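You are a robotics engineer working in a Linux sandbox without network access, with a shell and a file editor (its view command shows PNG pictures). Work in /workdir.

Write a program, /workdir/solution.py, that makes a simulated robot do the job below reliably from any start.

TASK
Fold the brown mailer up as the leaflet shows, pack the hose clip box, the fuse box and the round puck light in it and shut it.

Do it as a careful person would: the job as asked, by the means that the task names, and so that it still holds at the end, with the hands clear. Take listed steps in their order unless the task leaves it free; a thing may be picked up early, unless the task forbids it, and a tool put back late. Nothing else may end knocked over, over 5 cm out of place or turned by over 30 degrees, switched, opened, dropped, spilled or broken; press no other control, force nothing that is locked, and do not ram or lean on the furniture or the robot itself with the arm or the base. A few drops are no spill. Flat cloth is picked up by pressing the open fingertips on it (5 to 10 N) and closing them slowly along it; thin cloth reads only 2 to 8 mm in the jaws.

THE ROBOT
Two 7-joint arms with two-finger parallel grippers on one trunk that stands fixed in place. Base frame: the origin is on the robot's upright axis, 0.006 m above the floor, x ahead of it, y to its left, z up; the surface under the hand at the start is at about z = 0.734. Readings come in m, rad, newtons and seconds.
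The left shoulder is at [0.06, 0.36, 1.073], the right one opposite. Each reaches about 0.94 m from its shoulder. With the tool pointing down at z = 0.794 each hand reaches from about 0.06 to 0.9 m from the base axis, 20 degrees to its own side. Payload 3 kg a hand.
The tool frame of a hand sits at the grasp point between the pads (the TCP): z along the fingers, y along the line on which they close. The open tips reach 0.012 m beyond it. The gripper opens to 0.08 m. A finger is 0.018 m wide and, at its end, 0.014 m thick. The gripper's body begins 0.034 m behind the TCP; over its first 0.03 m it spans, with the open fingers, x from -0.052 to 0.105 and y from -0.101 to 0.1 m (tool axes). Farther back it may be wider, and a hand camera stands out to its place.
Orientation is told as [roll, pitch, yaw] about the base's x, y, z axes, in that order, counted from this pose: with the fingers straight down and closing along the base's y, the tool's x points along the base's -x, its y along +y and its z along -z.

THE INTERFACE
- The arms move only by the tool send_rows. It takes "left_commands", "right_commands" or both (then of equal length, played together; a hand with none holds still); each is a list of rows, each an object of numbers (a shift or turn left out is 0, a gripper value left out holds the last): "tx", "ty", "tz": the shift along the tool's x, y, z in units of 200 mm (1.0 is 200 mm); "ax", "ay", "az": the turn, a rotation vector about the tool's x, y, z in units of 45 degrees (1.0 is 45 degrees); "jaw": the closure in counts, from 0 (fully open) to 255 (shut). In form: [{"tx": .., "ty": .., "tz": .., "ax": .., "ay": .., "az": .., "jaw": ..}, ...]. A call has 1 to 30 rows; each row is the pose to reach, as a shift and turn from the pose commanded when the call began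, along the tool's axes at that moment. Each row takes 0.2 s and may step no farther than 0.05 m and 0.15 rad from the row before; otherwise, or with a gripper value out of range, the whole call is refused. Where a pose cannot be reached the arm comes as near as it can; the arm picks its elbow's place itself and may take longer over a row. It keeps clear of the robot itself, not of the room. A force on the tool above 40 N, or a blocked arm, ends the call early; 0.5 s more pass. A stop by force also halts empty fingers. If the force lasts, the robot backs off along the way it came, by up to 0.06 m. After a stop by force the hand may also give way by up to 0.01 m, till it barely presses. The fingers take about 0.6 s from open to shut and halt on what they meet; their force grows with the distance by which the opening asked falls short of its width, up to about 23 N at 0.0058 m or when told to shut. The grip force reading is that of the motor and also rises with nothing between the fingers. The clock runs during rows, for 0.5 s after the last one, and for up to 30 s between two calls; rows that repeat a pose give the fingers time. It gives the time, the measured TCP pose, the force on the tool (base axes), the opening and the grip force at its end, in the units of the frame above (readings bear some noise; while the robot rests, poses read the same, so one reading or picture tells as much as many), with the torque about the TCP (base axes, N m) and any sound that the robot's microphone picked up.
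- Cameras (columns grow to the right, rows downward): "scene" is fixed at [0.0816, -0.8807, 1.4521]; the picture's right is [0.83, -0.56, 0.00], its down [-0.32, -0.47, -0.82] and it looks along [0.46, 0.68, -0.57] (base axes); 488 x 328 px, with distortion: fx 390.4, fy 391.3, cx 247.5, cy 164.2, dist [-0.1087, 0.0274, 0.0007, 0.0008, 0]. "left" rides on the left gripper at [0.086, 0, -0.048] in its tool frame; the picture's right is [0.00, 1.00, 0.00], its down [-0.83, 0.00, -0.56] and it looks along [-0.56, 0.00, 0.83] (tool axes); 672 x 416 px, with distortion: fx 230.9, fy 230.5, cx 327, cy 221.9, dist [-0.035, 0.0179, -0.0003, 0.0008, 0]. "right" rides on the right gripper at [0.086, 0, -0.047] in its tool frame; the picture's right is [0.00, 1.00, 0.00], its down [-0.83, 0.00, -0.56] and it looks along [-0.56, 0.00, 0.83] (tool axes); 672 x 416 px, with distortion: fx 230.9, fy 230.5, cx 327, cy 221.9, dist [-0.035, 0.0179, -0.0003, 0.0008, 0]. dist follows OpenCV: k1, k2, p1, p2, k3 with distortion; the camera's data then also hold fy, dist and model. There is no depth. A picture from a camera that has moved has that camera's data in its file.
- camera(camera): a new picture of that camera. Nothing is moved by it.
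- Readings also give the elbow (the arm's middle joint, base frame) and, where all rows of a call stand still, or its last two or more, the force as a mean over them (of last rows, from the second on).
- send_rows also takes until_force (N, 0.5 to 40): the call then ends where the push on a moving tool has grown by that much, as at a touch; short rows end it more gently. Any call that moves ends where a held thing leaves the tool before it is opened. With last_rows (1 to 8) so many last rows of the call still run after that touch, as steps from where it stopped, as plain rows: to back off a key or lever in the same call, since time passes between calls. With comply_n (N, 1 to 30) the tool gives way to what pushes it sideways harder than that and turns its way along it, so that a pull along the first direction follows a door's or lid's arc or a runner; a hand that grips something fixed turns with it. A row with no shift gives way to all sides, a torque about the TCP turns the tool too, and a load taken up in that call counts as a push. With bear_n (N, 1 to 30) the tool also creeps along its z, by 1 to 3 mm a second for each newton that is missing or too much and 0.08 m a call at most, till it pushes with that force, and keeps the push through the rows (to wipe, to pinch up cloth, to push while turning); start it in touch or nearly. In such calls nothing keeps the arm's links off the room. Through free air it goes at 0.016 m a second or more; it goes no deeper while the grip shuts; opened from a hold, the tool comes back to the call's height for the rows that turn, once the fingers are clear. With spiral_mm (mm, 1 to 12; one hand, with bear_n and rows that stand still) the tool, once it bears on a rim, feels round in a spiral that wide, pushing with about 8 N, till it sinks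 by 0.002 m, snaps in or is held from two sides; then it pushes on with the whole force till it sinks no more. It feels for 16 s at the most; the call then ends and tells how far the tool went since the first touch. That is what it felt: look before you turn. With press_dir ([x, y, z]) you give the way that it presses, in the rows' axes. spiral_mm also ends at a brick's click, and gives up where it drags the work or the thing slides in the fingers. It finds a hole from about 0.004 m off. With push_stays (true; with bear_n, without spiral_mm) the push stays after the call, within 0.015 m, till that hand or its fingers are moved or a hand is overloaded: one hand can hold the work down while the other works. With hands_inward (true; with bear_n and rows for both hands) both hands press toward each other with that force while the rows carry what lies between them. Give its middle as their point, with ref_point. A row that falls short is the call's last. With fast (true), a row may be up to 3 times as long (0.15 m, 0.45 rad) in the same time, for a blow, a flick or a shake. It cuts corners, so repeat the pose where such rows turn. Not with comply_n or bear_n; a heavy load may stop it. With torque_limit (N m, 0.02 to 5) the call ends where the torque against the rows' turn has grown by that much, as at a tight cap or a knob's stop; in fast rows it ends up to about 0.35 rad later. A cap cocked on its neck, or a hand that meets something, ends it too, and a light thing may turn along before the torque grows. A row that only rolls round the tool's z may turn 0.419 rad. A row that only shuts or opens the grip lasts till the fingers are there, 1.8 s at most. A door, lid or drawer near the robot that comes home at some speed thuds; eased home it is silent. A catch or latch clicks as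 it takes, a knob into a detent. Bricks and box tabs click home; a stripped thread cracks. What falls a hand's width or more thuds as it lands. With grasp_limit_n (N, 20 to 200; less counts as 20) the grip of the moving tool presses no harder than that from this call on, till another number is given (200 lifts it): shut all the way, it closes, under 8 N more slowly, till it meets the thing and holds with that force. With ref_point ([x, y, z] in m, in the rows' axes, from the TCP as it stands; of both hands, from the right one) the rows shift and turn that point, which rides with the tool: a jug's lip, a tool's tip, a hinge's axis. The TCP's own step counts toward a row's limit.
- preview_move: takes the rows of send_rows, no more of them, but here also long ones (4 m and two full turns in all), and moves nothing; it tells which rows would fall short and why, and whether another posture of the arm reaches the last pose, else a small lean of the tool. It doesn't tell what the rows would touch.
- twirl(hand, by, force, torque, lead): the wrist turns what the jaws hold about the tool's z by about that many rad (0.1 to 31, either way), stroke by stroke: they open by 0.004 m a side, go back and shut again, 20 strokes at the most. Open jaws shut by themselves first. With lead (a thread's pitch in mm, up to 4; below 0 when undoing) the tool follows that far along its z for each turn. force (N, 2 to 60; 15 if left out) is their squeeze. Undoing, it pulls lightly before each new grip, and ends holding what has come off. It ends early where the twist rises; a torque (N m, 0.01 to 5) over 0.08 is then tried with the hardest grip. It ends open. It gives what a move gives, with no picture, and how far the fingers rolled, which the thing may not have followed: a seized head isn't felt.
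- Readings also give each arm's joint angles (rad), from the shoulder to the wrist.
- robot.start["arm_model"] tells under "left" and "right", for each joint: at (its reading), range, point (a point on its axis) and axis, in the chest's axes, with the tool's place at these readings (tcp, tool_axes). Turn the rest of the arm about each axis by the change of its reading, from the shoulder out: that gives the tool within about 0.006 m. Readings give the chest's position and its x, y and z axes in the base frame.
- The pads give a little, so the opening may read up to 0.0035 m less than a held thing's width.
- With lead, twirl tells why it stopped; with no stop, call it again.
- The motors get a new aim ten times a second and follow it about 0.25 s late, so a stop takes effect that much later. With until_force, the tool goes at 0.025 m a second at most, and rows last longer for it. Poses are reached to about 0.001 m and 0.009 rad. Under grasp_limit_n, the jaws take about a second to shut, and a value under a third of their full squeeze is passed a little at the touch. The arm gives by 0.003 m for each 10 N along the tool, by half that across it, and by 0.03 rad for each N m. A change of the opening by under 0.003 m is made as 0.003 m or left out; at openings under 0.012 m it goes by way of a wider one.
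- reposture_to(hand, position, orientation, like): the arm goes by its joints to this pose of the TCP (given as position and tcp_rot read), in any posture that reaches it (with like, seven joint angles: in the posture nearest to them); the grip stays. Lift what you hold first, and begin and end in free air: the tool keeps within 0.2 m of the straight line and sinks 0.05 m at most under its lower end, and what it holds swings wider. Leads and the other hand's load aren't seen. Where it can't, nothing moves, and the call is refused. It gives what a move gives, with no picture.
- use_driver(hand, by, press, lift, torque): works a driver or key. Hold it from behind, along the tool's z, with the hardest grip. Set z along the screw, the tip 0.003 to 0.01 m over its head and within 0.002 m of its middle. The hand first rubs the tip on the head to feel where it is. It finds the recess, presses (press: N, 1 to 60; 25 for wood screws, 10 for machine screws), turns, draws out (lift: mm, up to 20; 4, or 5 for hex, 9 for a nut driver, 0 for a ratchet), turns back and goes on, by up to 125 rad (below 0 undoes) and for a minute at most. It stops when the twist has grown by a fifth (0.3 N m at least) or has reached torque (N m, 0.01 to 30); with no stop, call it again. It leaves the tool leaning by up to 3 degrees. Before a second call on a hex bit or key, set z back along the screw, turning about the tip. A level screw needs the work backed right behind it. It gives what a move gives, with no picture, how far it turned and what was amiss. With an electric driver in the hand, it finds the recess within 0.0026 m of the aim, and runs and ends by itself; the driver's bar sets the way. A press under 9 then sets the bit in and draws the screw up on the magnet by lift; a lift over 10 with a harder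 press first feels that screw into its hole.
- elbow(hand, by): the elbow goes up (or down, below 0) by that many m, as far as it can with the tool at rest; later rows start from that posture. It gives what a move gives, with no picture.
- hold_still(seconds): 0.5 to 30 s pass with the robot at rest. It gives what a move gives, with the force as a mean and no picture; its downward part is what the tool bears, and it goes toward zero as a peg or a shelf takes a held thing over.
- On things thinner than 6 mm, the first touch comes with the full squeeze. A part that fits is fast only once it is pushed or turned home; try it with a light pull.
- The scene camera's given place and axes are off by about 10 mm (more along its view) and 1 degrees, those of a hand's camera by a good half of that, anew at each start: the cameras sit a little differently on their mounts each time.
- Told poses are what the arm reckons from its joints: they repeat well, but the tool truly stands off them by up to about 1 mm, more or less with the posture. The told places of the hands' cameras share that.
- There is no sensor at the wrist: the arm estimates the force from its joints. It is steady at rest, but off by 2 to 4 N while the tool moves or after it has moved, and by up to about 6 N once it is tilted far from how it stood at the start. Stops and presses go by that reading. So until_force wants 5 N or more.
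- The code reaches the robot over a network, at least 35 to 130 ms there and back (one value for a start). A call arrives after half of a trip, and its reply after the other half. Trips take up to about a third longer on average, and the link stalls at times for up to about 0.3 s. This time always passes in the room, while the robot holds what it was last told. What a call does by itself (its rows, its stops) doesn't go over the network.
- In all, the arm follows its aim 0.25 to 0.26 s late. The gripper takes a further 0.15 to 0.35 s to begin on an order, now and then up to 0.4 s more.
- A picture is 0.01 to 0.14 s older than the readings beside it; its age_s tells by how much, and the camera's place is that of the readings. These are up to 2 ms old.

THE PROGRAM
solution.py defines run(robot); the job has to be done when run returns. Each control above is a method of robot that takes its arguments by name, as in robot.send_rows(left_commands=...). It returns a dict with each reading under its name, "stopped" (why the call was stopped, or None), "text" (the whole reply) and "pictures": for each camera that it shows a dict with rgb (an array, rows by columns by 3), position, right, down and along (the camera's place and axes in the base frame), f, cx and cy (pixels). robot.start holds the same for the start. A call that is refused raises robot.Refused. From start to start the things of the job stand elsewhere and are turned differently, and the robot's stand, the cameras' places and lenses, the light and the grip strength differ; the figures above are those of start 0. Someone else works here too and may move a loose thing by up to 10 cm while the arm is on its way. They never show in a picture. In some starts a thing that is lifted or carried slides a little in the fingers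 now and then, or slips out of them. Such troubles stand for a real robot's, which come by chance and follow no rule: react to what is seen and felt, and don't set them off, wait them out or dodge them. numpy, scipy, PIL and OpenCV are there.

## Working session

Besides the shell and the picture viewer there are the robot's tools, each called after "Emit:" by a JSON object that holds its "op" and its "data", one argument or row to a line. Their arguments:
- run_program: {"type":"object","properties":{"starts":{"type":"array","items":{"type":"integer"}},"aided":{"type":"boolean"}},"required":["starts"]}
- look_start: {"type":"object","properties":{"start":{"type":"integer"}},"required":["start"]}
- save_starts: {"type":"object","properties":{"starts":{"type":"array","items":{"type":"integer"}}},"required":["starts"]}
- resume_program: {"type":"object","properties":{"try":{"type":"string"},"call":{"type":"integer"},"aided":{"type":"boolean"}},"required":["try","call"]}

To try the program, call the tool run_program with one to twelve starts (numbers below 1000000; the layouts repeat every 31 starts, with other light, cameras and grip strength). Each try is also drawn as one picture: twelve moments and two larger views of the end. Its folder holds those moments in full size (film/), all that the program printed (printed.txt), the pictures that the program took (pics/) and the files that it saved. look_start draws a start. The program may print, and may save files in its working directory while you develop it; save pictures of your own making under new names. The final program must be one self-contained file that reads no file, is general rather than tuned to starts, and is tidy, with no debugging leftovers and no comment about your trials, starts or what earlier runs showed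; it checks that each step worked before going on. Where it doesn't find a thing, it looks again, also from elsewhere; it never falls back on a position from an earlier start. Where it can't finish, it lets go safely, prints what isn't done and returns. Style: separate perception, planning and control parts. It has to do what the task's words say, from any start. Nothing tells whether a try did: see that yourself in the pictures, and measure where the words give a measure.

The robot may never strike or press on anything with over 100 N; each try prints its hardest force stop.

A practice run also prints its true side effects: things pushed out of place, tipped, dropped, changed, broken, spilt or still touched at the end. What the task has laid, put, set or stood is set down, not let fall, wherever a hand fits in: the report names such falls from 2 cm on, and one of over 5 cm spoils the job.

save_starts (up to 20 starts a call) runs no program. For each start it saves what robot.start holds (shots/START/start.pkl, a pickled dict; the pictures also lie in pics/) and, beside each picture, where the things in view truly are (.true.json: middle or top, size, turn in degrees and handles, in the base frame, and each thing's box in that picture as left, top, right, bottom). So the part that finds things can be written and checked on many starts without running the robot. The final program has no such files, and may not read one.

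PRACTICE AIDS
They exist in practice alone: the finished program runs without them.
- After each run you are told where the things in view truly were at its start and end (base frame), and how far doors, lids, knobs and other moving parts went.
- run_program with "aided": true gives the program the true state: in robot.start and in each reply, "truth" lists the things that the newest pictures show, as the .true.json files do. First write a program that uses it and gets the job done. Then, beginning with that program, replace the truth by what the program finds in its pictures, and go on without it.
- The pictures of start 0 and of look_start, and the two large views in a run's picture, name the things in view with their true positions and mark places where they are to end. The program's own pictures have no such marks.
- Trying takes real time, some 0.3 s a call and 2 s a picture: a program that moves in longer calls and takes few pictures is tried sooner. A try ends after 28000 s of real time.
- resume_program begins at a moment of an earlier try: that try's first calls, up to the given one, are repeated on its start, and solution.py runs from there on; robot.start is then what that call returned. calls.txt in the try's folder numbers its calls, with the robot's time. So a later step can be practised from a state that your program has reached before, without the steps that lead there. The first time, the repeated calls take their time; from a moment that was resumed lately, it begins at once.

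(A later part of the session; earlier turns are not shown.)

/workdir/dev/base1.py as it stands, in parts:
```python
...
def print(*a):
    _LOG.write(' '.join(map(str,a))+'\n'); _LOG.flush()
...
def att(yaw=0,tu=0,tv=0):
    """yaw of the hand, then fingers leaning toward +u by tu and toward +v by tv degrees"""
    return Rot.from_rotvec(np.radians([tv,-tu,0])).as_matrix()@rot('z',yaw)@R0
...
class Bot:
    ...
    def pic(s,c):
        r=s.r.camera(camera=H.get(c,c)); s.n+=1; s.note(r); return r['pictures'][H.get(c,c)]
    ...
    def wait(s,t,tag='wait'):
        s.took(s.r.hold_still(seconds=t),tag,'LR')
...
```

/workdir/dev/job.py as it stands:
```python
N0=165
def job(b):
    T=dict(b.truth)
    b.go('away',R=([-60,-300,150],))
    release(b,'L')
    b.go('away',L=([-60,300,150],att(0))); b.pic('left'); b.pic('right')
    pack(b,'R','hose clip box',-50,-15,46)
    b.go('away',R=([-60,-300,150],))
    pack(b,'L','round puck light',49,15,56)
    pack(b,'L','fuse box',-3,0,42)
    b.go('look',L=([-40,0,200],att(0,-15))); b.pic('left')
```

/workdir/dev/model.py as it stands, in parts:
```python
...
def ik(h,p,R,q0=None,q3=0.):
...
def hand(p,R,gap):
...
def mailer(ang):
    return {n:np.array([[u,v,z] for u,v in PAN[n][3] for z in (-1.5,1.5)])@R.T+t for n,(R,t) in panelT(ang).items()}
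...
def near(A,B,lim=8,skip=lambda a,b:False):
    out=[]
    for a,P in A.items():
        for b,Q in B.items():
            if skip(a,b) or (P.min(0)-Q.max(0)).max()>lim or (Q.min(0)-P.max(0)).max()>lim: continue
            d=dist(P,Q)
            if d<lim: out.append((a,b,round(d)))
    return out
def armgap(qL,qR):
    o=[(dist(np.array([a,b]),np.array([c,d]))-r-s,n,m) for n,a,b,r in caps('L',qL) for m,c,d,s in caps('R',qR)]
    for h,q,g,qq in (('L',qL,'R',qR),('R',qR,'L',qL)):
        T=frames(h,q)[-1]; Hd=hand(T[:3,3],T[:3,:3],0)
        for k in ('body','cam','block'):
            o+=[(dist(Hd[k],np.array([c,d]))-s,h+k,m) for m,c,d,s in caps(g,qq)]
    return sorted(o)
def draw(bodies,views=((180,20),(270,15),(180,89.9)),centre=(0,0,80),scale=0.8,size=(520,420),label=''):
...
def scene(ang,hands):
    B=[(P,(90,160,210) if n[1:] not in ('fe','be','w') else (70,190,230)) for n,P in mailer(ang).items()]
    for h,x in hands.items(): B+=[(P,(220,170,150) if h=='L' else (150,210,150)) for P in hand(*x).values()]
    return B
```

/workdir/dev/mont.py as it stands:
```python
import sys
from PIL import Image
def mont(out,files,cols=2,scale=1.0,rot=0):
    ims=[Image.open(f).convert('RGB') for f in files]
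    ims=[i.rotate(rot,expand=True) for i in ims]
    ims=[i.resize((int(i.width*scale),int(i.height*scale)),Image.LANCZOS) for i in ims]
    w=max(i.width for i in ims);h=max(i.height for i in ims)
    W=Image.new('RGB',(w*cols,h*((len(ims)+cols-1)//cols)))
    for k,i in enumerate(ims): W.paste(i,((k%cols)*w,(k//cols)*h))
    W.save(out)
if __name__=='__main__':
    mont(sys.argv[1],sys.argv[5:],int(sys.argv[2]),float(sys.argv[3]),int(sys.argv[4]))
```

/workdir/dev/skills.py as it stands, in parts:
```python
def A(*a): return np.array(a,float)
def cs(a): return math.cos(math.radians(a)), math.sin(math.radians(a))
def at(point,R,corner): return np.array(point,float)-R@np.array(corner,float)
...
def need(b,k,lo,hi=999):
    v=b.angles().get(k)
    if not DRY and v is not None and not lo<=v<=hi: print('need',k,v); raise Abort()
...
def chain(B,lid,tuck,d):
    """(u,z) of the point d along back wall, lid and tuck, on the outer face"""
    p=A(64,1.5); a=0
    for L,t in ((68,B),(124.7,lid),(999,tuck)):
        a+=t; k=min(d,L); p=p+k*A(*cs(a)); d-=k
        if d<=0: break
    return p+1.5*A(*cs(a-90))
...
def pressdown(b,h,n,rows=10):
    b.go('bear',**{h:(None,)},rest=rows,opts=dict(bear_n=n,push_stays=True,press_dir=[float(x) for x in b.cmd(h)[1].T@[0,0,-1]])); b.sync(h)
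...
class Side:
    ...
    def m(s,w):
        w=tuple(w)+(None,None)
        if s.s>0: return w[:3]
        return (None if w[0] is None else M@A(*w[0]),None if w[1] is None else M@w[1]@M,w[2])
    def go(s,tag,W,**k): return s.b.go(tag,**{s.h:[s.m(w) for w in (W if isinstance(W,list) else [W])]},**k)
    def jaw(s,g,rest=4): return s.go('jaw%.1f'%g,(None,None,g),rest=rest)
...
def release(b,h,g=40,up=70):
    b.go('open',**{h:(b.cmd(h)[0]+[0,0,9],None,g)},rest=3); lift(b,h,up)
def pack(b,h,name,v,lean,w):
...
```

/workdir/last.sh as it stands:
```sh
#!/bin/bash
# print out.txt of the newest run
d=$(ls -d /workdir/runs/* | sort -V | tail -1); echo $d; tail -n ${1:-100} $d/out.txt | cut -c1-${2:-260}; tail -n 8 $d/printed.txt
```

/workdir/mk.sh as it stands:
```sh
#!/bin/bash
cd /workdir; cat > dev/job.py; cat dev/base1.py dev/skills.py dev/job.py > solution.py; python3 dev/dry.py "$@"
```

Emit:
{"op": "resume_program", "data": {
  "try": "041_start8",
  "call": 165,
  "aided": true
}}

```text
start 8: the program ran to its end; ended at 451 s after 17 calls; force stops 1, the hardest at 56 N; side effects: parcel left roll is still touched; mp light is still touched; picture: runs/042_start8/film.png
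truly, at the start (base frame, m): brown mailer middle [0.459, 0.024, 0.746], turned -94.0 degrees; hose clip box middle [0.568, -0.336, 0.754], turned -102.0 degrees; brown mailer inside top [0.463, 0.024, 0.747], turned -94.0 degrees; fuse box middle [0.518, 0.345, 0.753], turned -89.0 degrees; round puck light middle [0.598, 0.283, 0.753], turned -36.0 degrees; brown mailer right wall top middle [0.447, -0.15, 0.746], turned to 0.0 degrees (shut 90.0, open 0.0); brown mailer right inner wall middle [0.445, -0.187, 0.746], turned to 0.0 degrees (shut 90.0, open 0.0); brown mailer right back ear middle [0.547, -0.11, 0.746], turned to 0.0 degrees (shut 90.0, open 0.0); brown mailer right outer wall middle [0.45, -0.113, 0.746], turned to 0.0 degrees (shut 90.0, open 0.0); brown mailer left inner wall middle [0.473, 0.236, 0.746], turned to 0.0 degrees (shut 90.0, open 0.0); brown mailer right lid wing middle [0.646, -0.106, 0.746], turned to 0.0 degrees (shut 90.0, open 0.0); brown mailer left wall top middle [0.47, 0.199, 0.746], turned to 0.0 degrees (shut 90.0, open 0.0); brown mailer right front ear middle [0.354, -0.098, 0.746], turned to -0.0 degrees (shut 90.0, open 0.0); brown mailer left back ear middle [0.564, 0.147, 0.746], turned to 0.0 degrees (shut 90.0, open 0.0); brown mailer left outer wall middle [0.468, 0.162, 0.746], turned to 0.0 degrees (shut 90.0, open 0.0); brown mailer back wall middle [0.557, 0.018, 0.746], turned to -0.0 degrees (shut 90.0, open 0.0)
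truly, at the end (base frame, m): brown mailer middle [0.544, -0.032, 0.746], turned -96.0 degrees; brown mailer inside top [0.548, -0.032, 0.748], turned -96.0 degrees; fuse box middle [0.608, 0.383, 0.753], turned -90.0 degrees; round puck light middle [0.544, 0.037, 0.812], turned -32.0 degrees; brown mailer left wall top middle [0.554, 0.068, 0.814], turned to 94.9 degrees (shut 90.0, open 0.0); brown mailer left inner wall middle [0.554, 0.064, 0.78], turned to 85.5 degrees (shut 90.0, open 0.0); brown mailer left outer wall middle [0.555, 0.071, 0.78], turned to 89.7 degrees (shut 90.0, open 0.0); brown mailer left front ear middle [0.519, 0.071, 0.779], turned to 89.6 degrees (shut 90.0, open 0.0); brown mailer left back ear middle [0.589, 0.064, 0.779], turned to 89.6 degrees (shut 90.0, open 0.0); brown mailer front wall middle [0.48, -0.025, 0.78], turned to 89.5 degrees (shut 90.0, open 0.0); brown mailer left lid wing middle [0.619, 0.078, 0.877], turned to 1.4 degrees (shut 90.0, open 0.0); brown mailer back wall middle [0.608, -0.039, 0.78], turned to 90.1 degrees (shut 90.0, open 0.0); brown mailer lid middle [0.608, -0.039, 0.876], turned to -0.1 degrees (shut 90.0, open 0.0); brown mailer right wall top middle [0.534, -0.132, 0.814], turned to 88.1 degrees (shut 90.0, open 0.0); brown mailer right inner wall middle [0.534, -0.128, 0.781], turned to 91.3 degrees (shut 90.0, open 0.0); brown mailer right front ear middle [0.499, -0.128, 0.779], turned to 89.6 degrees (shut 90.0, open 0.0)
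truly, parts that move: brown mailer right wall top turns from 90 (shut) to 0 (open) degrees: 0 at the start, -0.1 to 91.1 on the way, 88.1 at the end; brown mailer right inner wall turns from 90 (shut) to 0 (open) degrees: 0 at the start, 0 to 129 on the way, 91.3 at the end; brown mailer right back ear turns from 90 (shut) to 0 (open) degrees: 0 at the start, -8.6 to 146.5 on the way, 89.6 at the end; brown mailer right outer wall turns from 90 (shut) to 0 (open) degrees: 0 at the start, 0 to 90.5 on the way, 89.6 at the end; brown mailer left inner wall turns from 90 (shut) to 0 (open) degrees: 0 at the start, 0 to 91.4 on the way, 85.5 at the end; brown mailer right lid wing turns from 90 (shut) to 0 (open) degrees: 0 at the start, 0 to 0.1 on the way, 0.1 at the end; brown mailer left wall top turns from 90 (shut) to 0 (open) degrees: 0 at the start, 0 to 94.9 on the way, 94.9 at the end; brown mailer right front ear turns from 90 (shut) to 0 (open) degrees: -0 at the start, -10.5 to 152.2 on the way, 89.6 at the end
```

```bash
cd /workdir && ./last.sh 100 110; ls runs/042_start8/pics
```

```text
/workdir/runs/042_start8
[166] away R(-60 -300 149.6) F(0 0 -0) g34.2 |M 0 -0 2 y-0 t0| B=89 F=90 Lbe=90 Lfe=90 Li=91.3 Lo=89.6 Lt=88.1
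[167] open L(-67 78 51.6) F(1 -1 -1) g39.8 |M -1 -0 2 y-0 t0| B=89 F=90 Lbe=90 Lfe=90 Li=91.3 Lo=89.6 Lt=88.1 
[168] lift L(-67 78 121.8) F(1 -0 -1) g39.8 |M -1 -0 2 y-0 t0| B=89 F=90 Lbe=90 Lfe=90 Li=91.3 Lo=89.6 Lt=88.1
[169] away L(-59 301 148.2) F(0 -1 -2) g39.8 |M -1 -0 2 y-0 t0| Lbe=90 Lfe=90 Li=91.3 Lo=89.6 Lt=88.1 Rfe=90 R
[172] over R(24 -333 21.7) F(-1 1 -1) g80.0 |M -1 -0 2 y-0 t0| Lfe=90 Li=91.3 Lo=89.6 Lt=88.1 Rbe=90 Rfe=90 Ri
[173] grip R(23 -333 21.5) F(-1 2 -1) g44.8 |M -1 -0 2 y-0 t0| Lfe=90 Li=91.3 Lo=89.6 Lt=88.1 Rbe=90 Rfe=90 Ri
[174] carry R(-2 -42 115.4) F(-2 0 -1) g44.8 |M -1 -0 2 y-0 t0| B=89 F=90 Lt=88.1 Rbe=90 Rfe=90 Ri=91.2 Ro=89.
[175] lower R(-2 -47 31.6) F(1 1 0) g44.8 |M -1 -0 2 y-0 t0| B=89 F=90 Li=91.3 Lo=89.6 Rbe=90 Rfe=90 Ri=91.2 R
[176] open R(-1 -45 31.4) F(-1 0 -1) g52.8 |M -1 -0 2 y-0 t0| B=89 F=90 Li=91.3 Lo=89.6 Rbe=90 Rfe=90 Ri=91.2 
[177] up R(-2 -43 130.5) F(-1 -0 -1) g52.8 |M -1 -0 2 y-0 t0| B=89 F=90 Lt=88.1 Rbe=90 Rfe=90 Ri=91.2 Ro=89.6 
hose clip box (array([ -0.8, -50. ,  13. ]), 180.0, 0)
[178] away R(-60 -300 149.8) F(-1 2 0) g52.8 |M -1 -0 2 y-0 t0| Lfe=90 Li=91.3 Lo=89.6 Lt=88.1 Rbe=90 Rfe=90 R
[179] over L(56 285 21.6) F(1 -1 1) g79.8 |M -1 -0 2 y-0 t0| Lfe=90 Li=91.3 Lo=89.6 Lt=88.1 Rbe=90 Rfe=90 Ri=9
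[180] grip L(56 285 20.8) F(0 -1 1) g53.5 |M -1 -0 2 y-0 t0| Lfe=90 Li=91.3 Lo=89.6 Lt=88.1 Rbe=90 Rfe=90 Ri=9
[181] carry L(-2 41 114.5) F(1 1 -0) g53.5 |M 0 -29 2 y-6 t0| B=90 F=90 Lfe=90 Li=91.4 Lo=89.6 Lt=88.0 Lw=1 Ri
[182] lower L(1 39 74.8) F(1 -2 5) g55.3 |M 0 -29 2 y-6 t0| B=90 F=90 Lfe=90 Li=85.5 Lo=89.6 Lt=94.9 Lw=1 Ri=9
ABORT
221_scene.json
221_scene.png
226_left.json
226_left.png
227_right.json
227_right.png
```

```bash
cd /workdir && sed -i 's|b.go(.carry.,\*\*{h:\[(\[p\[0\],p\[1\],115\],),(\[q\[0\],q\[1\]\*.9,115\],R)\]},step=25)|b.go("carry",**{h:[([p[0],p[1],60],),([-10,np.sign(p[1])*280,115],att(0)),([q[0],q[1]*.9,115],R)]},step=25)|' dev/skills.py && grep -n '"carry"' dev/skills.py; ./mk.sh 042 178 <<'E'
N0=178
def job(b):
    b.quiet=True
    pack(b,'L','round puck light',49,15,56)
    b.go('away',L=([-20,300,130],))
    pack(b,'L','fuse box',-3,0,42)
    b.go('look',L=([-40,0,200],att(0,-15))); b.pic('left')
E
```

```text
135:    b.go("carry",**{h:[([p[0],p[1],60],),([-10,np.sign(p[1])*280,115],att(0)),([q[0],q[1]*.9,115],R)]},step=25)
dry: calls 15 time 23
```

Emit:
{"op": "resume_program", "data": {
  "try": "042_start8",
  "call": 178,
  "aided": true
}}

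```text
start 8: the program crashed; ended at 442 s after 0 calls; force stops 0; side effects: none; picture: runs/043_start8/film.png
truly, at the start (base frame, m): brown mailer middle [0.459, 0.024, 0.746], turned -94.0 degrees; hose clip box middle [0.568, -0.336, 0.754], turned -102.0 degrees; brown mailer inside top [0.463, 0.024, 0.747], turned -94.0 degrees; fuse box middle [0.518, 0.345, 0.753], turned -89.0 degrees; round puck light middle [0.598, 0.283, 0.753], turned -36.0 degrees; brown mailer right wall top middle [0.447, -0.15, 0.746], turned to 0.0 degrees (shut 90.0, open 0.0); brown mailer right inner wall middle [0.445, -0.187, 0.746], turned to 0.0 degrees (shut 90.0, open 0.0); brown mailer right back ear middle [0.547, -0.11, 0.746], turned to 0.0 degrees (shut 90.0, open 0.0); brown mailer right outer wall middle [0.45, -0.113, 0.746], turned to 0.0 degrees (shut 90.0, open 0.0); brown mailer left inner wall middle [0.473, 0.236, 0.746], turned to 0.0 degrees (shut 90.0, open 0.0); brown mailer right lid wing middle [0.646, -0.106, 0.746], turned to 0.0 degrees (shut 90.0, open 0.0); brown mailer left wall top middle [0.47, 0.199, 0.746], turned to 0.0 degrees (shut 90.0, open 0.0); brown mailer right front ear middle [0.354, -0.098, 0.746], turned to -0.0 degrees (shut 90.0, open 0.0); brown mailer left back ear middle [0.564, 0.147, 0.746], turned to 0.0 degrees (shut 90.0, open 0.0); brown mailer left outer wall middle [0.468, 0.162, 0.746], turned to 0.0 degrees (shut 90.0, open 0.0); brown mailer back wall middle [0.557, 0.018, 0.746], turned to -0.0 degrees (shut 90.0, open 0.0)
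truly, at the end (base frame, m): brown mailer middle [0.543, -0.003, 0.746], turned -90.0 degrees; hose clip box middle [0.543, -0.053, 0.757], turned 180.0 degrees; brown mailer inside top [0.547, -0.003, 0.747], turned -90.0 degrees; brown mailer left lid wing middle [0.608, 0.115, 0.877], turned to 0.0 degrees (shut 90.0, open 0.0); brown mailer left wall top middle [0.543, 0.098, 0.814], turned to 88.1 degrees (shut 90.0, open 0.0); brown mailer right lid wing middle [0.61, -0.12, 0.877], turned to 0.1 degrees (shut 90.0, open 0.0); brown mailer right wall top middle [0.544, -0.103, 0.814], turned to 88.2 degrees (shut 90.0, open 0.0); brown mailer right front ear middle [0.509, -0.103, 0.779], turned to 89.6 degrees (shut 90.0, open 0.0); brown mailer left outer wall middle [0.543, 0.101, 0.78], turned to 89.6 degrees (shut 90.0, open 0.0); brown mailer right outer wall middle [0.544, -0.106, 0.78], turned to 89.6 degrees (shut 90.0, open 0.0); brown mailer right inner wall middle [0.544, -0.099, 0.781], turned to 91.2 degrees (shut 90.0, open 0.0); mailer leaflet middle [0.729, -0.478, 0.877], turned -99.0 degrees; brown mailer front wall middle [0.479, -0.003, 0.78], turned to 89.5 degrees (shut 90.0, open 0.0); brown mailer lid middle [0.609, -0.002, 0.876], turned to 0.2 degrees (shut 90.0, open 0.0); brown mailer tuck flap middle [0.6, -0.002, 0.967], turned to 20.8 degrees (shut 90.0, open 0.0); brown mailer back wall middle [0.608, -0.002, 0.78], turned to 89.1 degrees (shut 90.0, open 0.0)
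truly, parts that move: brown mailer right wall top turns from 90 (shut) to 0 (open) degrees: 0 at the start, 0 to 88.2 on the way, 88.2 at the end; brown mailer right inner wall turns from 90 (shut) to 0 (open) degrees: 0 at the start, 0 to 91.2 on the way, 91.2 at the end; brown mailer right back ear turns from 90 (shut) to 0 (open) degrees: 0 at the start, 0 to 0 on the way, 0 at the end; brown mailer right outer wall turns from 90 (shut) to 0 (open) degrees: 0 at the start, 0 to 89.6 on the way, 89.6 at the end; brown mailer left inner wall turns from 90 (shut) to 0 (open) degrees: 0 at the start, 0 to 91.3 on the way, 91.3 at the end; brown mailer right lid wing turns from 90 (shut) to 0 (open) degrees: 0 at the start, 0 to 0.1 on the way, 0.1 at the end; brown mailer left wall top turns from 90 (shut) to 0 (open) degrees: 0 at the start, 0 to 88.1 on the way, 88.1 at the end; brown mailer right front ear turns from 90 (shut) to 0 (open) degrees: -0 at the start, -0 to 89.6 on the way, 89.6 at the end
Traceback (most recent call last):
  File "solution.py", line 122, in run
    try: job(b)
         ~~~^^^
  File "solution.py", line 248, in job
    pack(b,'L','round puck light',49,15,56)
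    ~~~~^^^^^^^^^^^^^^^^^^^^^^^^^^^^^^^^^^^
  File "solution.py", line 233, in pack
    t=b.truth[name]; p=b.Q.T@(A(*t['centre'])-b.O)*1000
      ~~~~~~~^^^^^^
KeyError: 'round puck light'
```

```bash
cd /workdir && ./last.sh 100 110; ls runs/043_start8/pics; python3 dev/mont.py pics/a.png 2 1.0 180 $(ls runs/043_start8/pics/*left.png) runs/042_start8/pics/226_left.png
```

```text
/workdir/runs/043_start8
         ~~~^^^
  File "solution.py", line 248, in job
    pack(b,'L','round puck light',49,15,56)
    ~~~~^^^^^^^^^^^^^^^^^^^^^^^^^^^^^^^^^^^
  File "solution.py", line 233, in pack
    t=b.truth[name]; p=b.Q.T@(A(*t['centre'])-b.O)*1000
      ~~~~~~~^^^^^^
KeyError: 'round puck light'ls: cannot access 'runs/043_start8/pics': No such file or directory
ls: cannot access 'runs/043_start8/pics/*left.png': No such file or directory
```

View /workdir/pics/a.png

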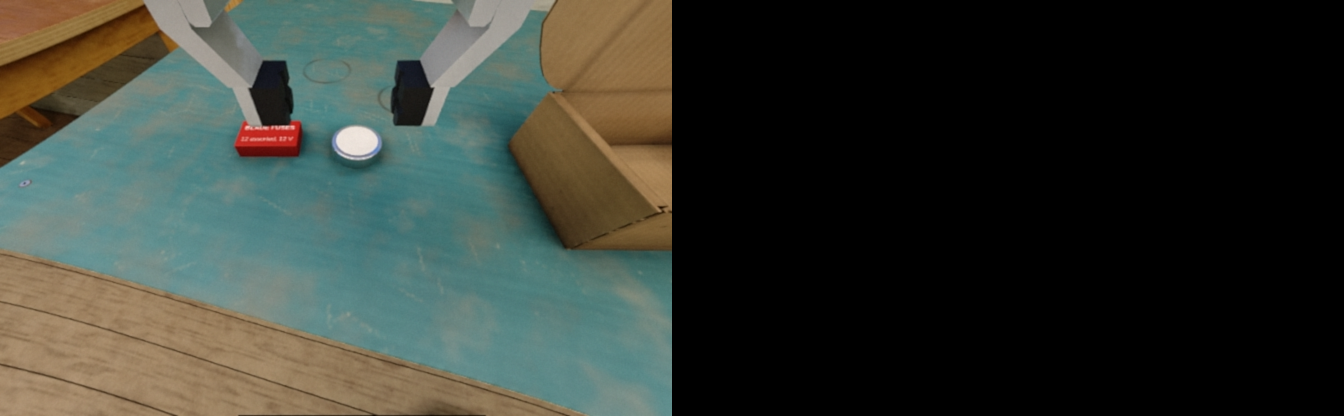

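```bash
cd /workdir && cat >> dev/skills.py <<'E'
def wing(e):
    E=[-10,20,40,55,70,90,110,135,162]; f=lambda *y:np.interp(e,E,y)
    B=f(89,89,89,89,88,87,85,83,82)
    R=att(f(-96,-85,-70,-50,-28,-5,0,0,0),f(0,0,0,2,5,9,13,19,28),f(-28,-28,-26,-22,-15,-8,-6,-6,-6)); r=f(46,46,46,46,44,44,44,44,45); h=f(76,76,80,86,90,90,88,84,80)
    g=np.interp(e,[0,40],[40,26]); n=r*cs(e)[1]-1.5*cs(e)[0]
    p=A(65+h*cs(B)[0]-n*cs(B)[1],92+r*cs(e)[0]+1.5*cs(e)[1],69.5+h*cs(B)[1]+n*cs(B)[0])
    return (at(p,R,(-9,g/2,12)),R,g)
E
cat > /tmp/t.py <<'E'
import sys; sys.path.insert(0,'/workdir/dev')
from model import *
exec(open('/workdir/dev/skills.py').read())
hold=(A(-65,-78,54),att(90,0,15),3); ims=[]
for e in (-10,0,10,20,30,40,50,60,70,80,90,110,130,140,150,162):
    B=np.interp(e,[55,70,90,110,135,162],[89,88,87,85,83,82])
    ang=dict(F=89.5,B=89,lid=B-89,tuck=21,Lw=max(e,0),**{s+k:v for s in 'LR' for k,v in dict(fe=90,be=90,o=89.6,t=88,i=91).items()})
    H=wing(e); q=ik('L',H[0]+[543,0,745],H[1])[0]; qr=ik('R',hold[0]+[543,0,745],hold[1])[0]
    print(e,H[0].round(),near(hand(*H),mailer(ang),10),near(hand(*H),hand(*hold),20),q[4:6].round(2),round(armgap(q,qr)[0][0]))
    if e in (0,50,162): ims.append(draw(scene(ang,{'L':H,'R':hold}),centre=(0,30,170),size=(440,360),scale=.75,label=str(e)))
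cv2.imwrite('pics/a.png',np.vstack(ims))
E
python3 /tmp/t.py
```

```text
-10 [ 57. 152. 151.] [('tip+', 'Lw', 8)] [] [0.81 0.67] 190
0 [ 48. 152. 151.] [('tip+', 'Lw', 0), ('fin+', 'Lw', 2)] [] [0.82 0.66] 181
10 [ 41. 151. 152.] [('tip+', 'Lw', 0), ('fin+', 'Lw', 4)] [] [0.82 0.66] 171
20 [ 35. 148. 153.] [('tip+', 'Lw', 0), ('fin+', 'Lw', 6)] [] [0.83 0.65] 161
30 [ 28. 143. 156.] [('tip+', 'Lw', 0), ('fin+', 'Lw', 7)] [] [0.81 0.63] 142
40 [ 23. 137. 159.] [('tip+', 'Lw', 0), ('fin+', 'Lw', 8)] [] [0.78 0.62] 125
50 [ 16. 128. 165.] [('tip+', 'Lw', 0), ('fin+', 'Lw', 9)] [] [0.72 0.57] 101
60 [ 12. 117. 169.] [('tip+', 'Lw', 0), ('fin+', 'Lw', 8)] [] [0.61 0.52] 86
70 [ 12. 104. 173.] [('tip+', 'Lw', 0), ('fin+', 'Lw', 8), ('block', 'tuck', 2)] [] [0.43 0.48] 69
80 [ 12.  94. 173.] [('tip+', 'Lw', 0), ('fin+', 'Lw', 8), ('block', 'tuck', 0)] [] [0.28 0.44] 61
90 [ 14.  83. 174.] [('tip+', 'Lw', 0), ('fin+', 'Lw', 8), ('block', 'tuck', 0)] [] [0.11 0.43] 64
110 [ 19.  67. 172.] [('tip+', 'Lw', 0), ('fin+', 'Lw', 8), ('block', 'tuck', 1)] [] [-0.06  0.37] 56
130 [ 28.  53. 168.] [('tip+', 'Lw', 0), ('fin+', 'Lw', 9), ('block', 'tuck', 3)] [] [-0.24  0.28] 47
140 [ 33.  47. 165.] [('tip+', 'Lw', 0), ('block', 'tuck', 3)] [] [-0.38  0.23] 40
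150 [ 39.  42. 162.] [('tip+', 'Lw', 0), ('block', 'tuck', 1)] [] [-0.59  0.19] 33
162 [ 47.  38. 158.] [('tip+', 'Lw', 0), ('block', 'tuck', 0)] [] [-0.89  0.16] 27
```

View /workdir/pics/a.png

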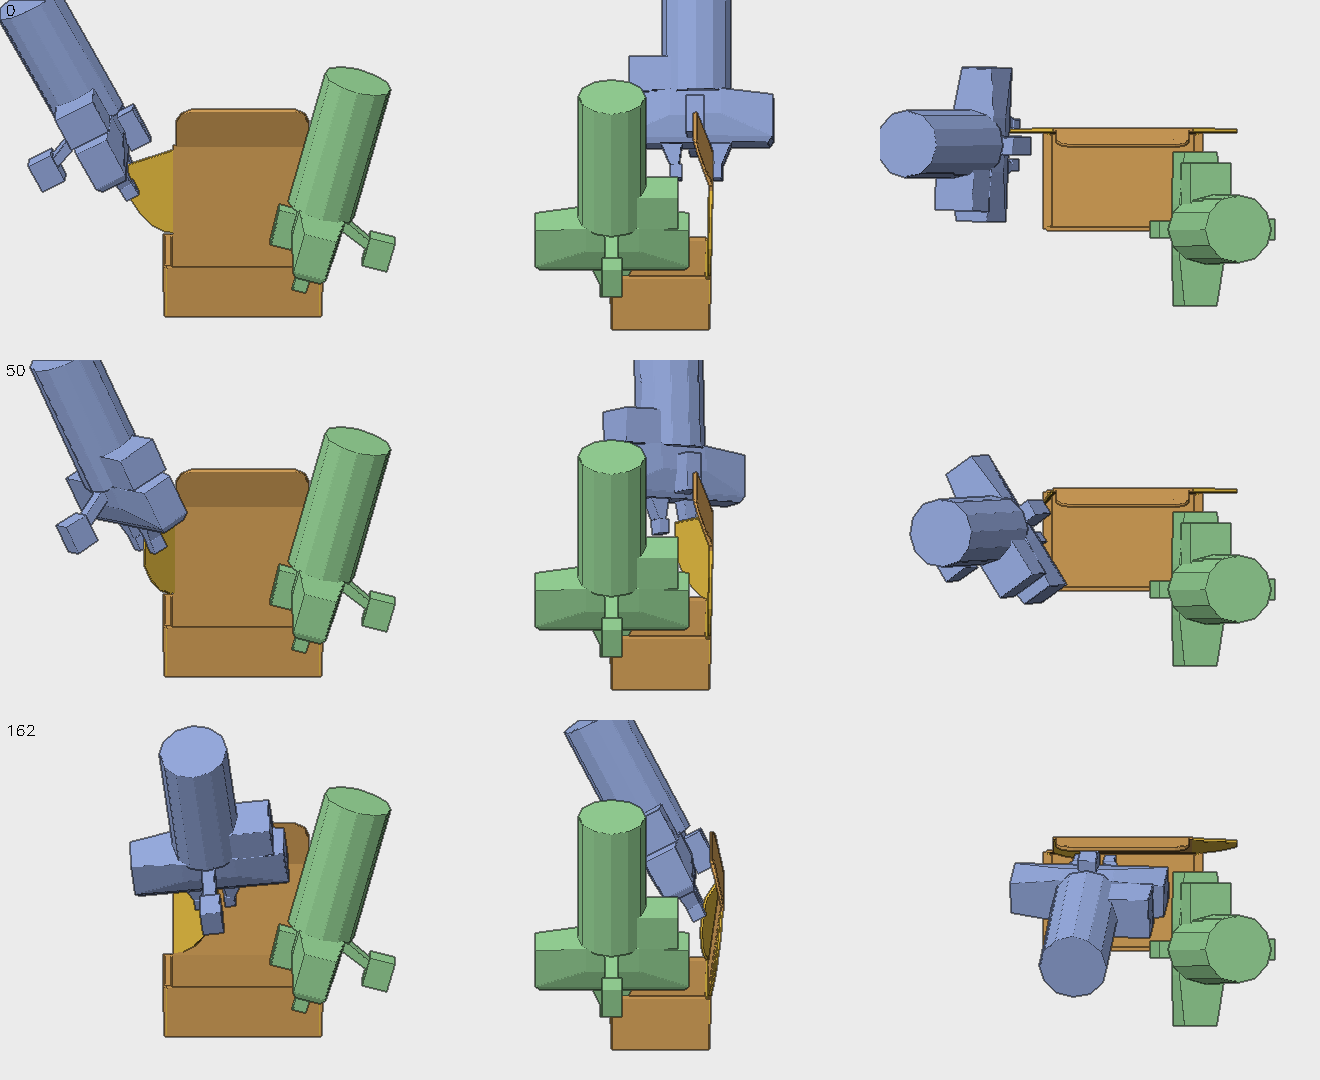

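```bash
cd /workdir && cat >> dev/skills.py <<'E'
def wing(e):
    E=[-10,20,40,55,70,90,110,135,162]; f=lambda *y:np.interp(e,E,y)
    R=att(f(-96,-85,-70,-50,-28,-5,0,0,0),f(0,0,0,2,5,8,13,19,30),f(-28,-28,-26,-22,-15,-8,-6,-6,-6)); r=f(48,48,48,48,48,48,48,48,49); h=f(76,76,80,84,86,86,84,80,76)
    g=np.interp(e,[0,40],[40,24]); n=r*cs(e)[1]-1.5*cs(e)[0]; B=89
    p=A(65+h*cs(B)[0]-n*cs(B)[1],92+r*cs(e)[0]+1.5*cs(e)[1],69.5+h*cs(B)[1]+n*cs(B)[0])
    return (at(p,R,(-9,g/2,12)),R,g)
def hold_tuck(b,sign):
    S=Side(b,sign); Rh=att(-90,0,-15)
    S.go('hold',[([20,240,290],Rh,60),([55,75,290],),([55,58,233],),([68,58,233],None,30)]); S.jaw(0)
def fold_wing(b,sign,top=160):
    S=Side(b,sign); w=wing(-19)
    S.go('tow',[(w[0]+[-20,90,60],w[1],w[2]),(w[0]+[0,50,20],),w])
    for E in ([-10,0,10,20,30],range(40,91,10),np.linspace(100,top,7)): S.go('w',[wing(e) for e in E],step=12,rstep=.149)
    b.wait(5)
    S.go('rel',[wing(e) for e in (140,120,100,90,80)],step=15)
    S.go('out',(wing(80)[0]+[-45,0,20],)); S.go('out',([-40,250,220],))
E
cat > /tmp/t.py <<'E'
import sys; sys.path.insert(0,'/workdir/dev')
from model import *
exec(open('/workdir/dev/skills.py').read())
hold=(A(68,-58,233),att(90,0,15),3); ims=[]
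for e in (-10,0,20,40,50,60,70,80,90,110,130,140,150,160):
    ang=dict(F=89.5,B=89,lid=0,tuck=0,Lw=max(e,0),**{s+k:v for s in 'LR' for k,v in dict(fe=90,be=90,o=89.6,t=88,i=91).items()})
    H=wing(e); q=ik('L',H[0]+[543,0,745],H[1])[0]; qr=ik('R',hold[0]+[543,0,745],hold[1])[0]
    print(e,H[0].round(),near(hand(*H),mailer(ang),10),near(hand(*H),hand(*hold),20),q[4:6].round(2),round(armgap(q,qr)[0][0]))
print(near(hand(*hold),mailer(ang),10))
E
python3 /tmp/t.py; ./mk.sh 042 178 <<'E'
N0=178
def job(b):
    b.quiet=True; b.pic('left')
    pack(b,'L','round puck light',49,15,56)
    b.go('away',L=([-20,300,130],)); b.pic('left')
    pack(b,'L','fuse box',-3,0,42)
    b.go('look',L=([-40,0,200],att(0,-15))); b.pic('left')
    b.go('away',L=([-40,280,200],att(-45)))
    b.quiet=False
    hold_tuck(b,-1); pressdown(b,'R',10); fold_wing(b,1); b.pic('scene')
E
```

```text
-10 [ 57. 154. 151.] [('tip+', 'Lw', 8)] [] [0.8  0.67] 189
0 [ 48. 154. 151.] [('tip+', 'Lw', 0), ('fin+', 'Lw', 2)] [] [0.82 0.67] 187
20 [ 35. 150. 153.] [('tip+', 'Lw', 0), ('fin+', 'Lw', 6)] [] [0.83 0.65] 183
40 [ 22. 139. 159.] [('tip+', 'Lw', 0), ('fin+', 'Lw', 8)] [] [0.78 0.62] 170
50 [ 15. 130. 163.] [('tip+', 'Lw', 0), ('fin+', 'Lw', 9)] [] [0.72 0.57] 158
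60 [ 10. 119. 166.] [('tip+', 'Lw', 0), ('fin+', 'Lw', 8)] [] [0.62 0.51] 137
70 [  7. 107. 168.] [('tip+', 'Lw', 0), ('fin+', 'Lw', 8)] [] [0.45 0.46] 106
80 [  6.  95. 168.] [('tip+', 'Lw', 0), ('fin+', 'Lw', 7)] [] [0.29 0.44] 82
90 [  7.  84. 168.] [('tip+', 'Lw', 0), ('fin+', 'Lw', 7)] [] [0.13 0.43] 60
110 [  9.  66. 165.] [('tip+', 'Lw', 0), ('fin+', 'Lw', 7)] [] [-0.08  0.35] 37
130 [ 16.  51. 161.] [('tip+', 'Lw', 0), ('fin+', 'Lw', 8)] [('body', 'body', 10)] [-0.27  0.26] 22
140 [ 21.  45. 158.] [('tip+', 'Lw', 0), ('fin+', 'Lw', 9), ('block', 'tuck', 9)] [('body', 'body', 5), ('bump', 'body', 17)] [-0.46  0.21] 16
150 [ 27.  40. 156.] [('tip+', 'Lw', 0), ('fin+', 'Lw', 10), ('block', 'tuck', 7)] [('body', 'body', 6), ('bump', 'body', 12)] [-0.75  0.17] 11
160 [ 34.  36. 153.] [('tip+', 'Lw', 0), ('block', 'tuck', 4)] [('body', 'body', 9), ('bump', 'body', 8)] [-1.05  0.16] 8
[('tip+', 'tuck', 0), ('fin+', 'tuck', 2), ('tip-', 'tuck', 0), ('fin-', 'tuck', 1), ('body', 'tuck', 9)]
call 25 fold_wing:w: arms 8 Rbody-bump row 6; hands 5 Lbody-Rbody row 4
call 27 fold_wing:rel: arms 11 Rbody-bump row 0; hands 5 Lbody-Rbody row 1
dry: calls 30 time 47
```

```bash
cd /workdir && cat >> dev/skills.py <<'E'
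def hold_tuck(b,sign):
    S=Side(b,sign); Rh=att(-90,0,-28)
    S.go('hold',[([20,240,270],Rh,60),([55,130,250],),([55,73,226],),([68,73,226],None,30)]); S.jaw(0)
E
sed -i 's/A(68,-58,233),att(90,0,15)/A(68,-73,226),att(90,0,28)/' /tmp/t.py; python3 /tmp/t.py | tail -5; cp dev/job.py /tmp/j; ./mk.sh 042 178 < /tmp/j
```

```text
130 [ 16.  51. 161.] [('tip+', 'Lw', 0), ('fin+', 'Lw', 8)] [] [-0.27  0.26] 49
140 [ 21.  45. 158.] [('tip+', 'Lw', 0), ('fin+', 'Lw', 9), ('block', 'tuck', 9)] [] [-0.46  0.21] 42
150 [ 27.  40. 156.] [('tip+', 'Lw', 0), ('fin+', 'Lw', 10), ('block', 'tuck', 7)] [] [-0.75  0.17] 36
160 [ 34.  36. 153.] [('tip+', 'Lw', 0), ('block', 'tuck', 4)] [('body', 'body', 19)] [-1.05  0.16] 32
[('tip+', 'tuck', 0), ('fin+', 'tuck', 1), ('tip-', 'tuck', 0), ('fin-', 'tuck', 1), ('body', 'tuck', 8)]
dry: calls 30 time 47
```

Emit:
{"op": "resume_program", "data": {
  "try": "042_start8",
  "call": 178,
  "aided": true
}}

```text
start 8: the program ran to its end; ended at 511 s after 30 calls; force stops 0; side effects: parcel flap is still touched; picture: runs/044_start8/film.png
truly, at the start (base frame, m): brown mailer middle [0.459, 0.024, 0.746], turned -94.0 degrees; hose clip box middle [0.568, -0.336, 0.754], turned -102.0 degrees; brown mailer inside top [0.463, 0.024, 0.747], turned -94.0 degrees; fuse box middle [0.518, 0.345, 0.753], turned -89.0 degrees; round puck light middle [0.598, 0.283, 0.753], turned -36.0 degrees; brown mailer right wall top middle [0.447, -0.15, 0.746], turned to 0.0 degrees (shut 90.0, open 0.0); brown mailer right inner wall middle [0.445, -0.187, 0.746], turned to 0.0 degrees (shut 90.0, open 0.0); brown mailer right back ear middle [0.547, -0.11, 0.746], turned to 0.0 degrees (shut 90.0, open 0.0);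 brown mailer right outer wall middle [0.45, -0.113, 0.746], turned to 0.0 degrees (shut 90.0, open 0.0); brown mailer left inner wall middle [0.473, 0.236, 0.746], turned to 0.0 degrees (shut 90.0, open 0.0); brown mailer right lid wing middle [0.646, -0.106, 0.746], turned to 0.0 degrees (shut 90.0, open 0.0); brown mailer left wall top middle [0.47, 0.199, 0.746], turned to 0.0 degrees (shut 90.0, open 0.0); brown mailer right front ear middle [0.354, -0.098, 0.746], turned to -0.0 degrees (shut 90.0, open 0.0); brown mailer left back ear middle [0.564, 0.147, 0.746], turned to 0.0 degrees (shut 90.0, open 0.0); brown mailer left outer wall middle [0.468, 0.162, 0.746], turned to 0.0 degrees (shut 90.0, open 0.0); brown mailer back wall middle [0.557, 0.018, 0.746], turned to -0.0 degrees (shut 90.0, open 0.0)
truly, at the end (base frame, m): brown mailer middle [0.542, -0.003, 0.746], turned -90.0 degrees; hose clip box middle [0.541, -0.054, 0.757], turned 179.0 degrees; brown mailer inside top [0.546, -0.003, 0.748], turned -90.0 degrees; fuse box middle [0.542, -0.007, 0.757], turned -1.0 degrees; round puck light middle [0.541, 0.046, 0.757], turned -36.0 degrees; brown mailer tuck flap middle [0.616, -0.004, 0.969], turned to 5.4 degrees (shut 90.0, open 0.0); brown mailer right lid wing middle [0.61, -0.121, 0.877], turned to 0.1 degrees (shut 90.0, open 0.0); brown mailer lid middle [0.611, -0.004, 0.876], turned to -4.4 degrees (shut 90.0, open 0.0); brown mailer right wall top middle [0.541, -0.104, 0.814], turned to 88.1 degrees (shut 90.0, open 0.0); brown mailer left lid wing middle [0.586, 0.088, 0.879], turned to 91.4 degrees (shut 90.0, open 0.0); brown mailer back wall middle [0.606, -0.004, 0.78], turned to 89.7 degrees (shut 90.0, open 0.0); brown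 mailer right inner wall middle [0.541, -0.1, 0.781], turned to 91.2 degrees (shut 90.0, open 0.0); brown mailer right outer wall middle [0.541, -0.107, 0.78], turned to 89.6 degrees (shut 90.0, open 0.0); brown mailer left wall top middle [0.542, 0.097, 0.814], turned to 88.1 degrees (shut 90.0, open 0.0); brown mailer left front ear middle [0.507, 0.097, 0.779], turned to 89.6 degrees (shut 90.0, open 0.0); brown mailer left outer wall middle [0.542, 0.1, 0.78], turned to 89.6 degrees (shut 90.0, open 0.0)
truly, parts that move: brown mailer right wall top turns from 90 (shut) to 0 (open) degrees: 0 at the start, 0 to 88.2 on the way, 88.1 at the end; brown mailer right inner wall turns from 90 (shut) to 0 (open) degrees: 0 at the start, 0 to 91.2 on the way, 91.2 at the end; brown mailer right back ear turns from 90 (shut) to 0 (open) degrees: 0 at the start, 0 to 89.6 on the way, 89.6 at the end; brown mailer right outer wall turns from 90 (shut) to 0 (open) degrees: 0 at the start, 0 to 89.6 on the way, 89.6 at the end; brown mailer left inner wall turns from 90 (shut) to 0 (open) degrees: 0 at the start, 0 to 91.3 on the way, 91.3 at the end; brown mailer right lid wing turns from 90 (shut) to 0 (open) degrees: 0 at the start, 0 to 0.1 on the way, 0.1 at the end; brown mailer left wall top turns from 90 (shut) to 0 (open) degrees: 0 at the start, 0 to 88.1 on the way, 88.1 at the end; brown mailer right front ear turns from 90 (shut) to 0 (open) degrees: -0 at the start, -0 to 89.6 on the way, 89.6 at the end
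```

```bash
cd /workdir && ./last.sh 100 300 | sed -E 's/ [LR](be|fe|i|o|t)=[-0-9.]+//g'; ls runs/044_start8/pics; python3 dev/mont.py pics/b.png 1 1.0 180 $(ls runs/044_start8/pics/*left.png | tail -1);  python3 dev/mont.py pics/a.png 2 1.0 0 pics/b.png runs/044_start8/film/11*
```

```text
/workdir/runs/044_start8
round puck light (array([-1.2, 50. , 13. ]), -36.0, 0)
fuse box (array([ 0.5, -3. , 12. ]), 0.0, 0)
[197] hold R(69 -72 224.5) F(-2 2 0) g34.8 |M -0 0 2 y-0 t0| B=89 F=90 tuck=21
[198] jaw0.0 R(70 -72 224.9) F(-1 2 2) g2.9 |M -1 0 2 y-0 t0| B=90 F=90 lid=-3 tuck=4
[199] bear R(70 -72 224.9) F(1 3 10) g2.9 |M -1 1 2 y-0 t0| B=90 F=90 lid=-3 tuck=4
[200] tow L(65 153 151.5) F(0 2 -0) g39.6 |M -1 1 2 y-0 t0| B=90 lid=-3 tuck=5
[201] w L(29 146 156.9) F(4 2 -1) g30.1 |M -7 -3 2 y3 t0| B=90 Lw=14 lid=-4 tuck=5
[202] w L(8 85 169.4) F(2 2 -0) g25.3 |M -6 -3 2 y3 t0| B=90 F=90 Lw=84 lid=-5 tuck=6
[203] w L(34 36 155.8) F(-2 1 0) g25.1 |M -1 -1 2 y-0 t0| B=90 F=90 Lw=156 lid=-4 tuck=5
[204] wait L(35 36 154.9) F(-1 0 0) g25.1 R(71 -74 224.7) F(-0 2 10) g2.9 |M -1 0 2 y-0 t0| B=90 F=90 Lw=157 lid=-4 tuck=5
[205] rel L(6 96 170.0) F(1 -0 0) g25.1 |M -1 0 2 y-0 t0| B=90 F=90 Lw=91 lid=-4 tuck=5
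[206] out L(-38 96 189.8) F(2 0 -1) g25.1 |M -1 0 2 y-0 t0| B=90 F=90 Lw=91 lid=-4 tuck=5
[207] out L(-40 251 221.6) F(-0 -1 -0) g25.1 |M -1 0 2 y-0 t0| B=90 Lw=91 lid=-4 tuck=5
239_left.json
239_left.png
247_left.json
247_left.png
256_left.json
256_left.png
270_scene.json
270_scene.png
```

View /workdir/pics/a.png

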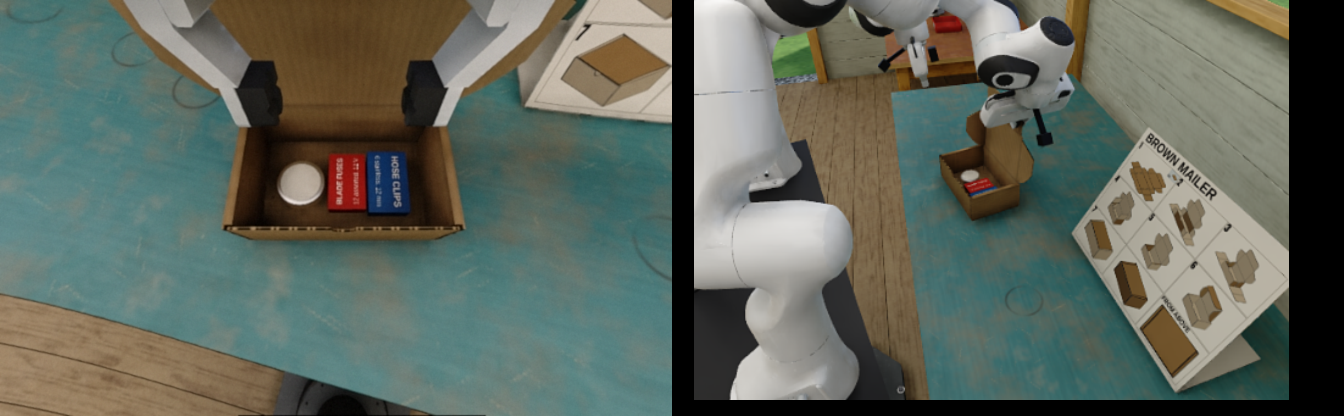

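```bash
cd /workdir && cat >> dev/skills.py <<'E'
def fold_tuck(b,v=15):
    def P(t,dz=0):
        R=att(-90,max(0,t-85)); p=chain(89.5,0,t,255); s=np.sign(R[0,1])
        return (at([p[0],v,p[1]+dz],R,(0,-25*s,-34)),R,80)
    b.go('over',L=[P(18,55),P(18,3)],step=25)
    b.go('tuck',L=[P(t) for t in range(20,41,4)],step=4)
    b.go('tuck',L=[P(t) for t in range(45,106,10)],step=10)
    b.go('up',L=[P(t) for t in range(95,44,-10)]+[P(50,60)],step=15)
def tip_on_tuck(l,t,v=15,r=35,lean=-10,g=80,dz=0):
    R=att(-90,lean); s=np.sign(R[0,1]); k=14 if l+t-lean<90 else 0; p=chain(89.5,l,t,192.7+r+k)
    return (at([p[0],v,p[1]+dz],R,(0,-(g/2+k)*s,12)),R,g)
def vdie(l,t,v=15,r1=35,r2=42):
    p=chain(89.5,l,t,192.7+r1); q=chain(89.5,l,t,192.7-r2); d=q-p; R=att(-90,math.degrees(math.atan2(d[1],d[0]))); m=(p+q)/2
    return (at([m[0],v,m[1]],R,(0,0,12)),R,float(np.hypot(*d)))
E
cat > /tmp/t.py <<'E'
import sys; sys.path.insert(0,'/workdir/dev')
from model import *
exec(open('/workdir/dev/skills.py').read())
for f,l,t in [(tip_on_tuck,0,50),(tip_on_tuck,5,85),(tip_on_tuck,22,95),(tip_on_tuck,40,85),(vdie,40,85),(vdie,50,110),(vdie,62,110),(vdie,70,106)]:
    ang=dict(F=89.5,B=89.5,lid=l,tuck=t,Lw=91,Rw=91,**{s+k:v for s in 'LR' for k,v in dict(fe=90,be=90,o=89.6,t=88,i=91).items()})
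    H=f(l,t); q=ik('L',H[0]+[543,0,745],H[1])[0]
    print(l,t,H[0].round(),round(H[2]),round(math.degrees(math.asin(H[1][0,2]))),near(hand(*H),mailer(ang),10),q[4:6].round(2),chain(89.5,l,t,255).round(1))
E
python3 /tmp/t.py; ./mk.sh 044 208 <<'E'
N0=208
def job(b):
    b.quiet=True
    release(b,'R',60,50); b.go('away',R=([0,-250,270],))
    hold_tuck(b,1); pressdown(b,'L',12); b.quiet=False; fold_wing(b,-1,162)
    release(b,'L',80,50)
    b.go('look',R=([-20,-330,190],att(90,0,35)))
    fold_tuck(b)
    b.go('on',L=[tip_on_tuck(0,50,dz=15),tip_on_tuck(0,50)],step=15)
    b.go('lid',L=[tip_on_tuck(l,t) for l,t in ((2,65),(5,80),(10,90),(16,95),(22,95))],step=8)
    b.go('lid',L=[tip_on_tuck(l,t) for l,t in ((28,92),(34,88),(40,85))],step=8); need(b,'lid',33); b.pic('right')
    b.go('die',L=[tip_on_tuck(40,85,g=g) for g in (75,70,65,60)]+[vdie(40,85)],step=1.5,rest=2)
    b.go('die',L=[vdie(l,t) for l,t in ((42,91),(44,97),(46,103),(48,107),(50,111))],step=3,rest=2); b.pic('right')
    b.go('in',L=[vdie(l,t) for l,t in ((55,111),(60,111),(65,111),(70,108))],step=5); b.pic('right')
E
```

```text
0 50 [ 85.  15. 230.] 80 -10 [('tip-', 'tuck', 0)] [0.09 1.22] [ 19.3 235.8]
5 85 [ 61.  15. 200.] 80 -10 [('tip-', 'tuck', 0)] [0.1  1.13] [ -7.5 195.9]
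22 95 [ 28.  15. 176.] 80 -10 [('tip-', 'tuck', 0)] [0.11 1.03] [-37.5 159.1]
40 85 [ -3.  15. 152.] 80 -10 [('tip-', 'tuck', 0)] [0.12 0.93] [-66.9 131.7]
40 85 [-13.  15. 152.] 59 -13 [('tip+', 'lid', 0), ('tip-', 'tuck', 0)] [0.15 0.98] [-66.9 131.7]
50 110 [-22.  15. 133.] 47 7 [('tip+', 'lid', 0), ('tip-', 'tuck', 0)] [-0.16  0.51] [-53.5  92.7]
62 110 [-34.  15. 114.] 47 19 [('tip+', 'lid', 0), ('tip-', 'tuck', 0)] [-0.73  0.3 ] [-55.7  67.6]
70 106 [-40.  15. 100.] 49 26 [('tip+', 'lid', 0), ('tip-', 'F', 4), ('tip-', 'tuck', 0)] [-1.17  0.28] [-58.6  51.2]
dry: calls 30 time 46
```

```bash
cd /workdir && sed -i 's/(0,-25\*s,-34)/(0,-31*s,-34)/' dev/skills.py; cp dev/job.py /tmp/j; ./mk.sh 044 208 < /tmp/j
```

```text
dry: calls 30 time 46
```

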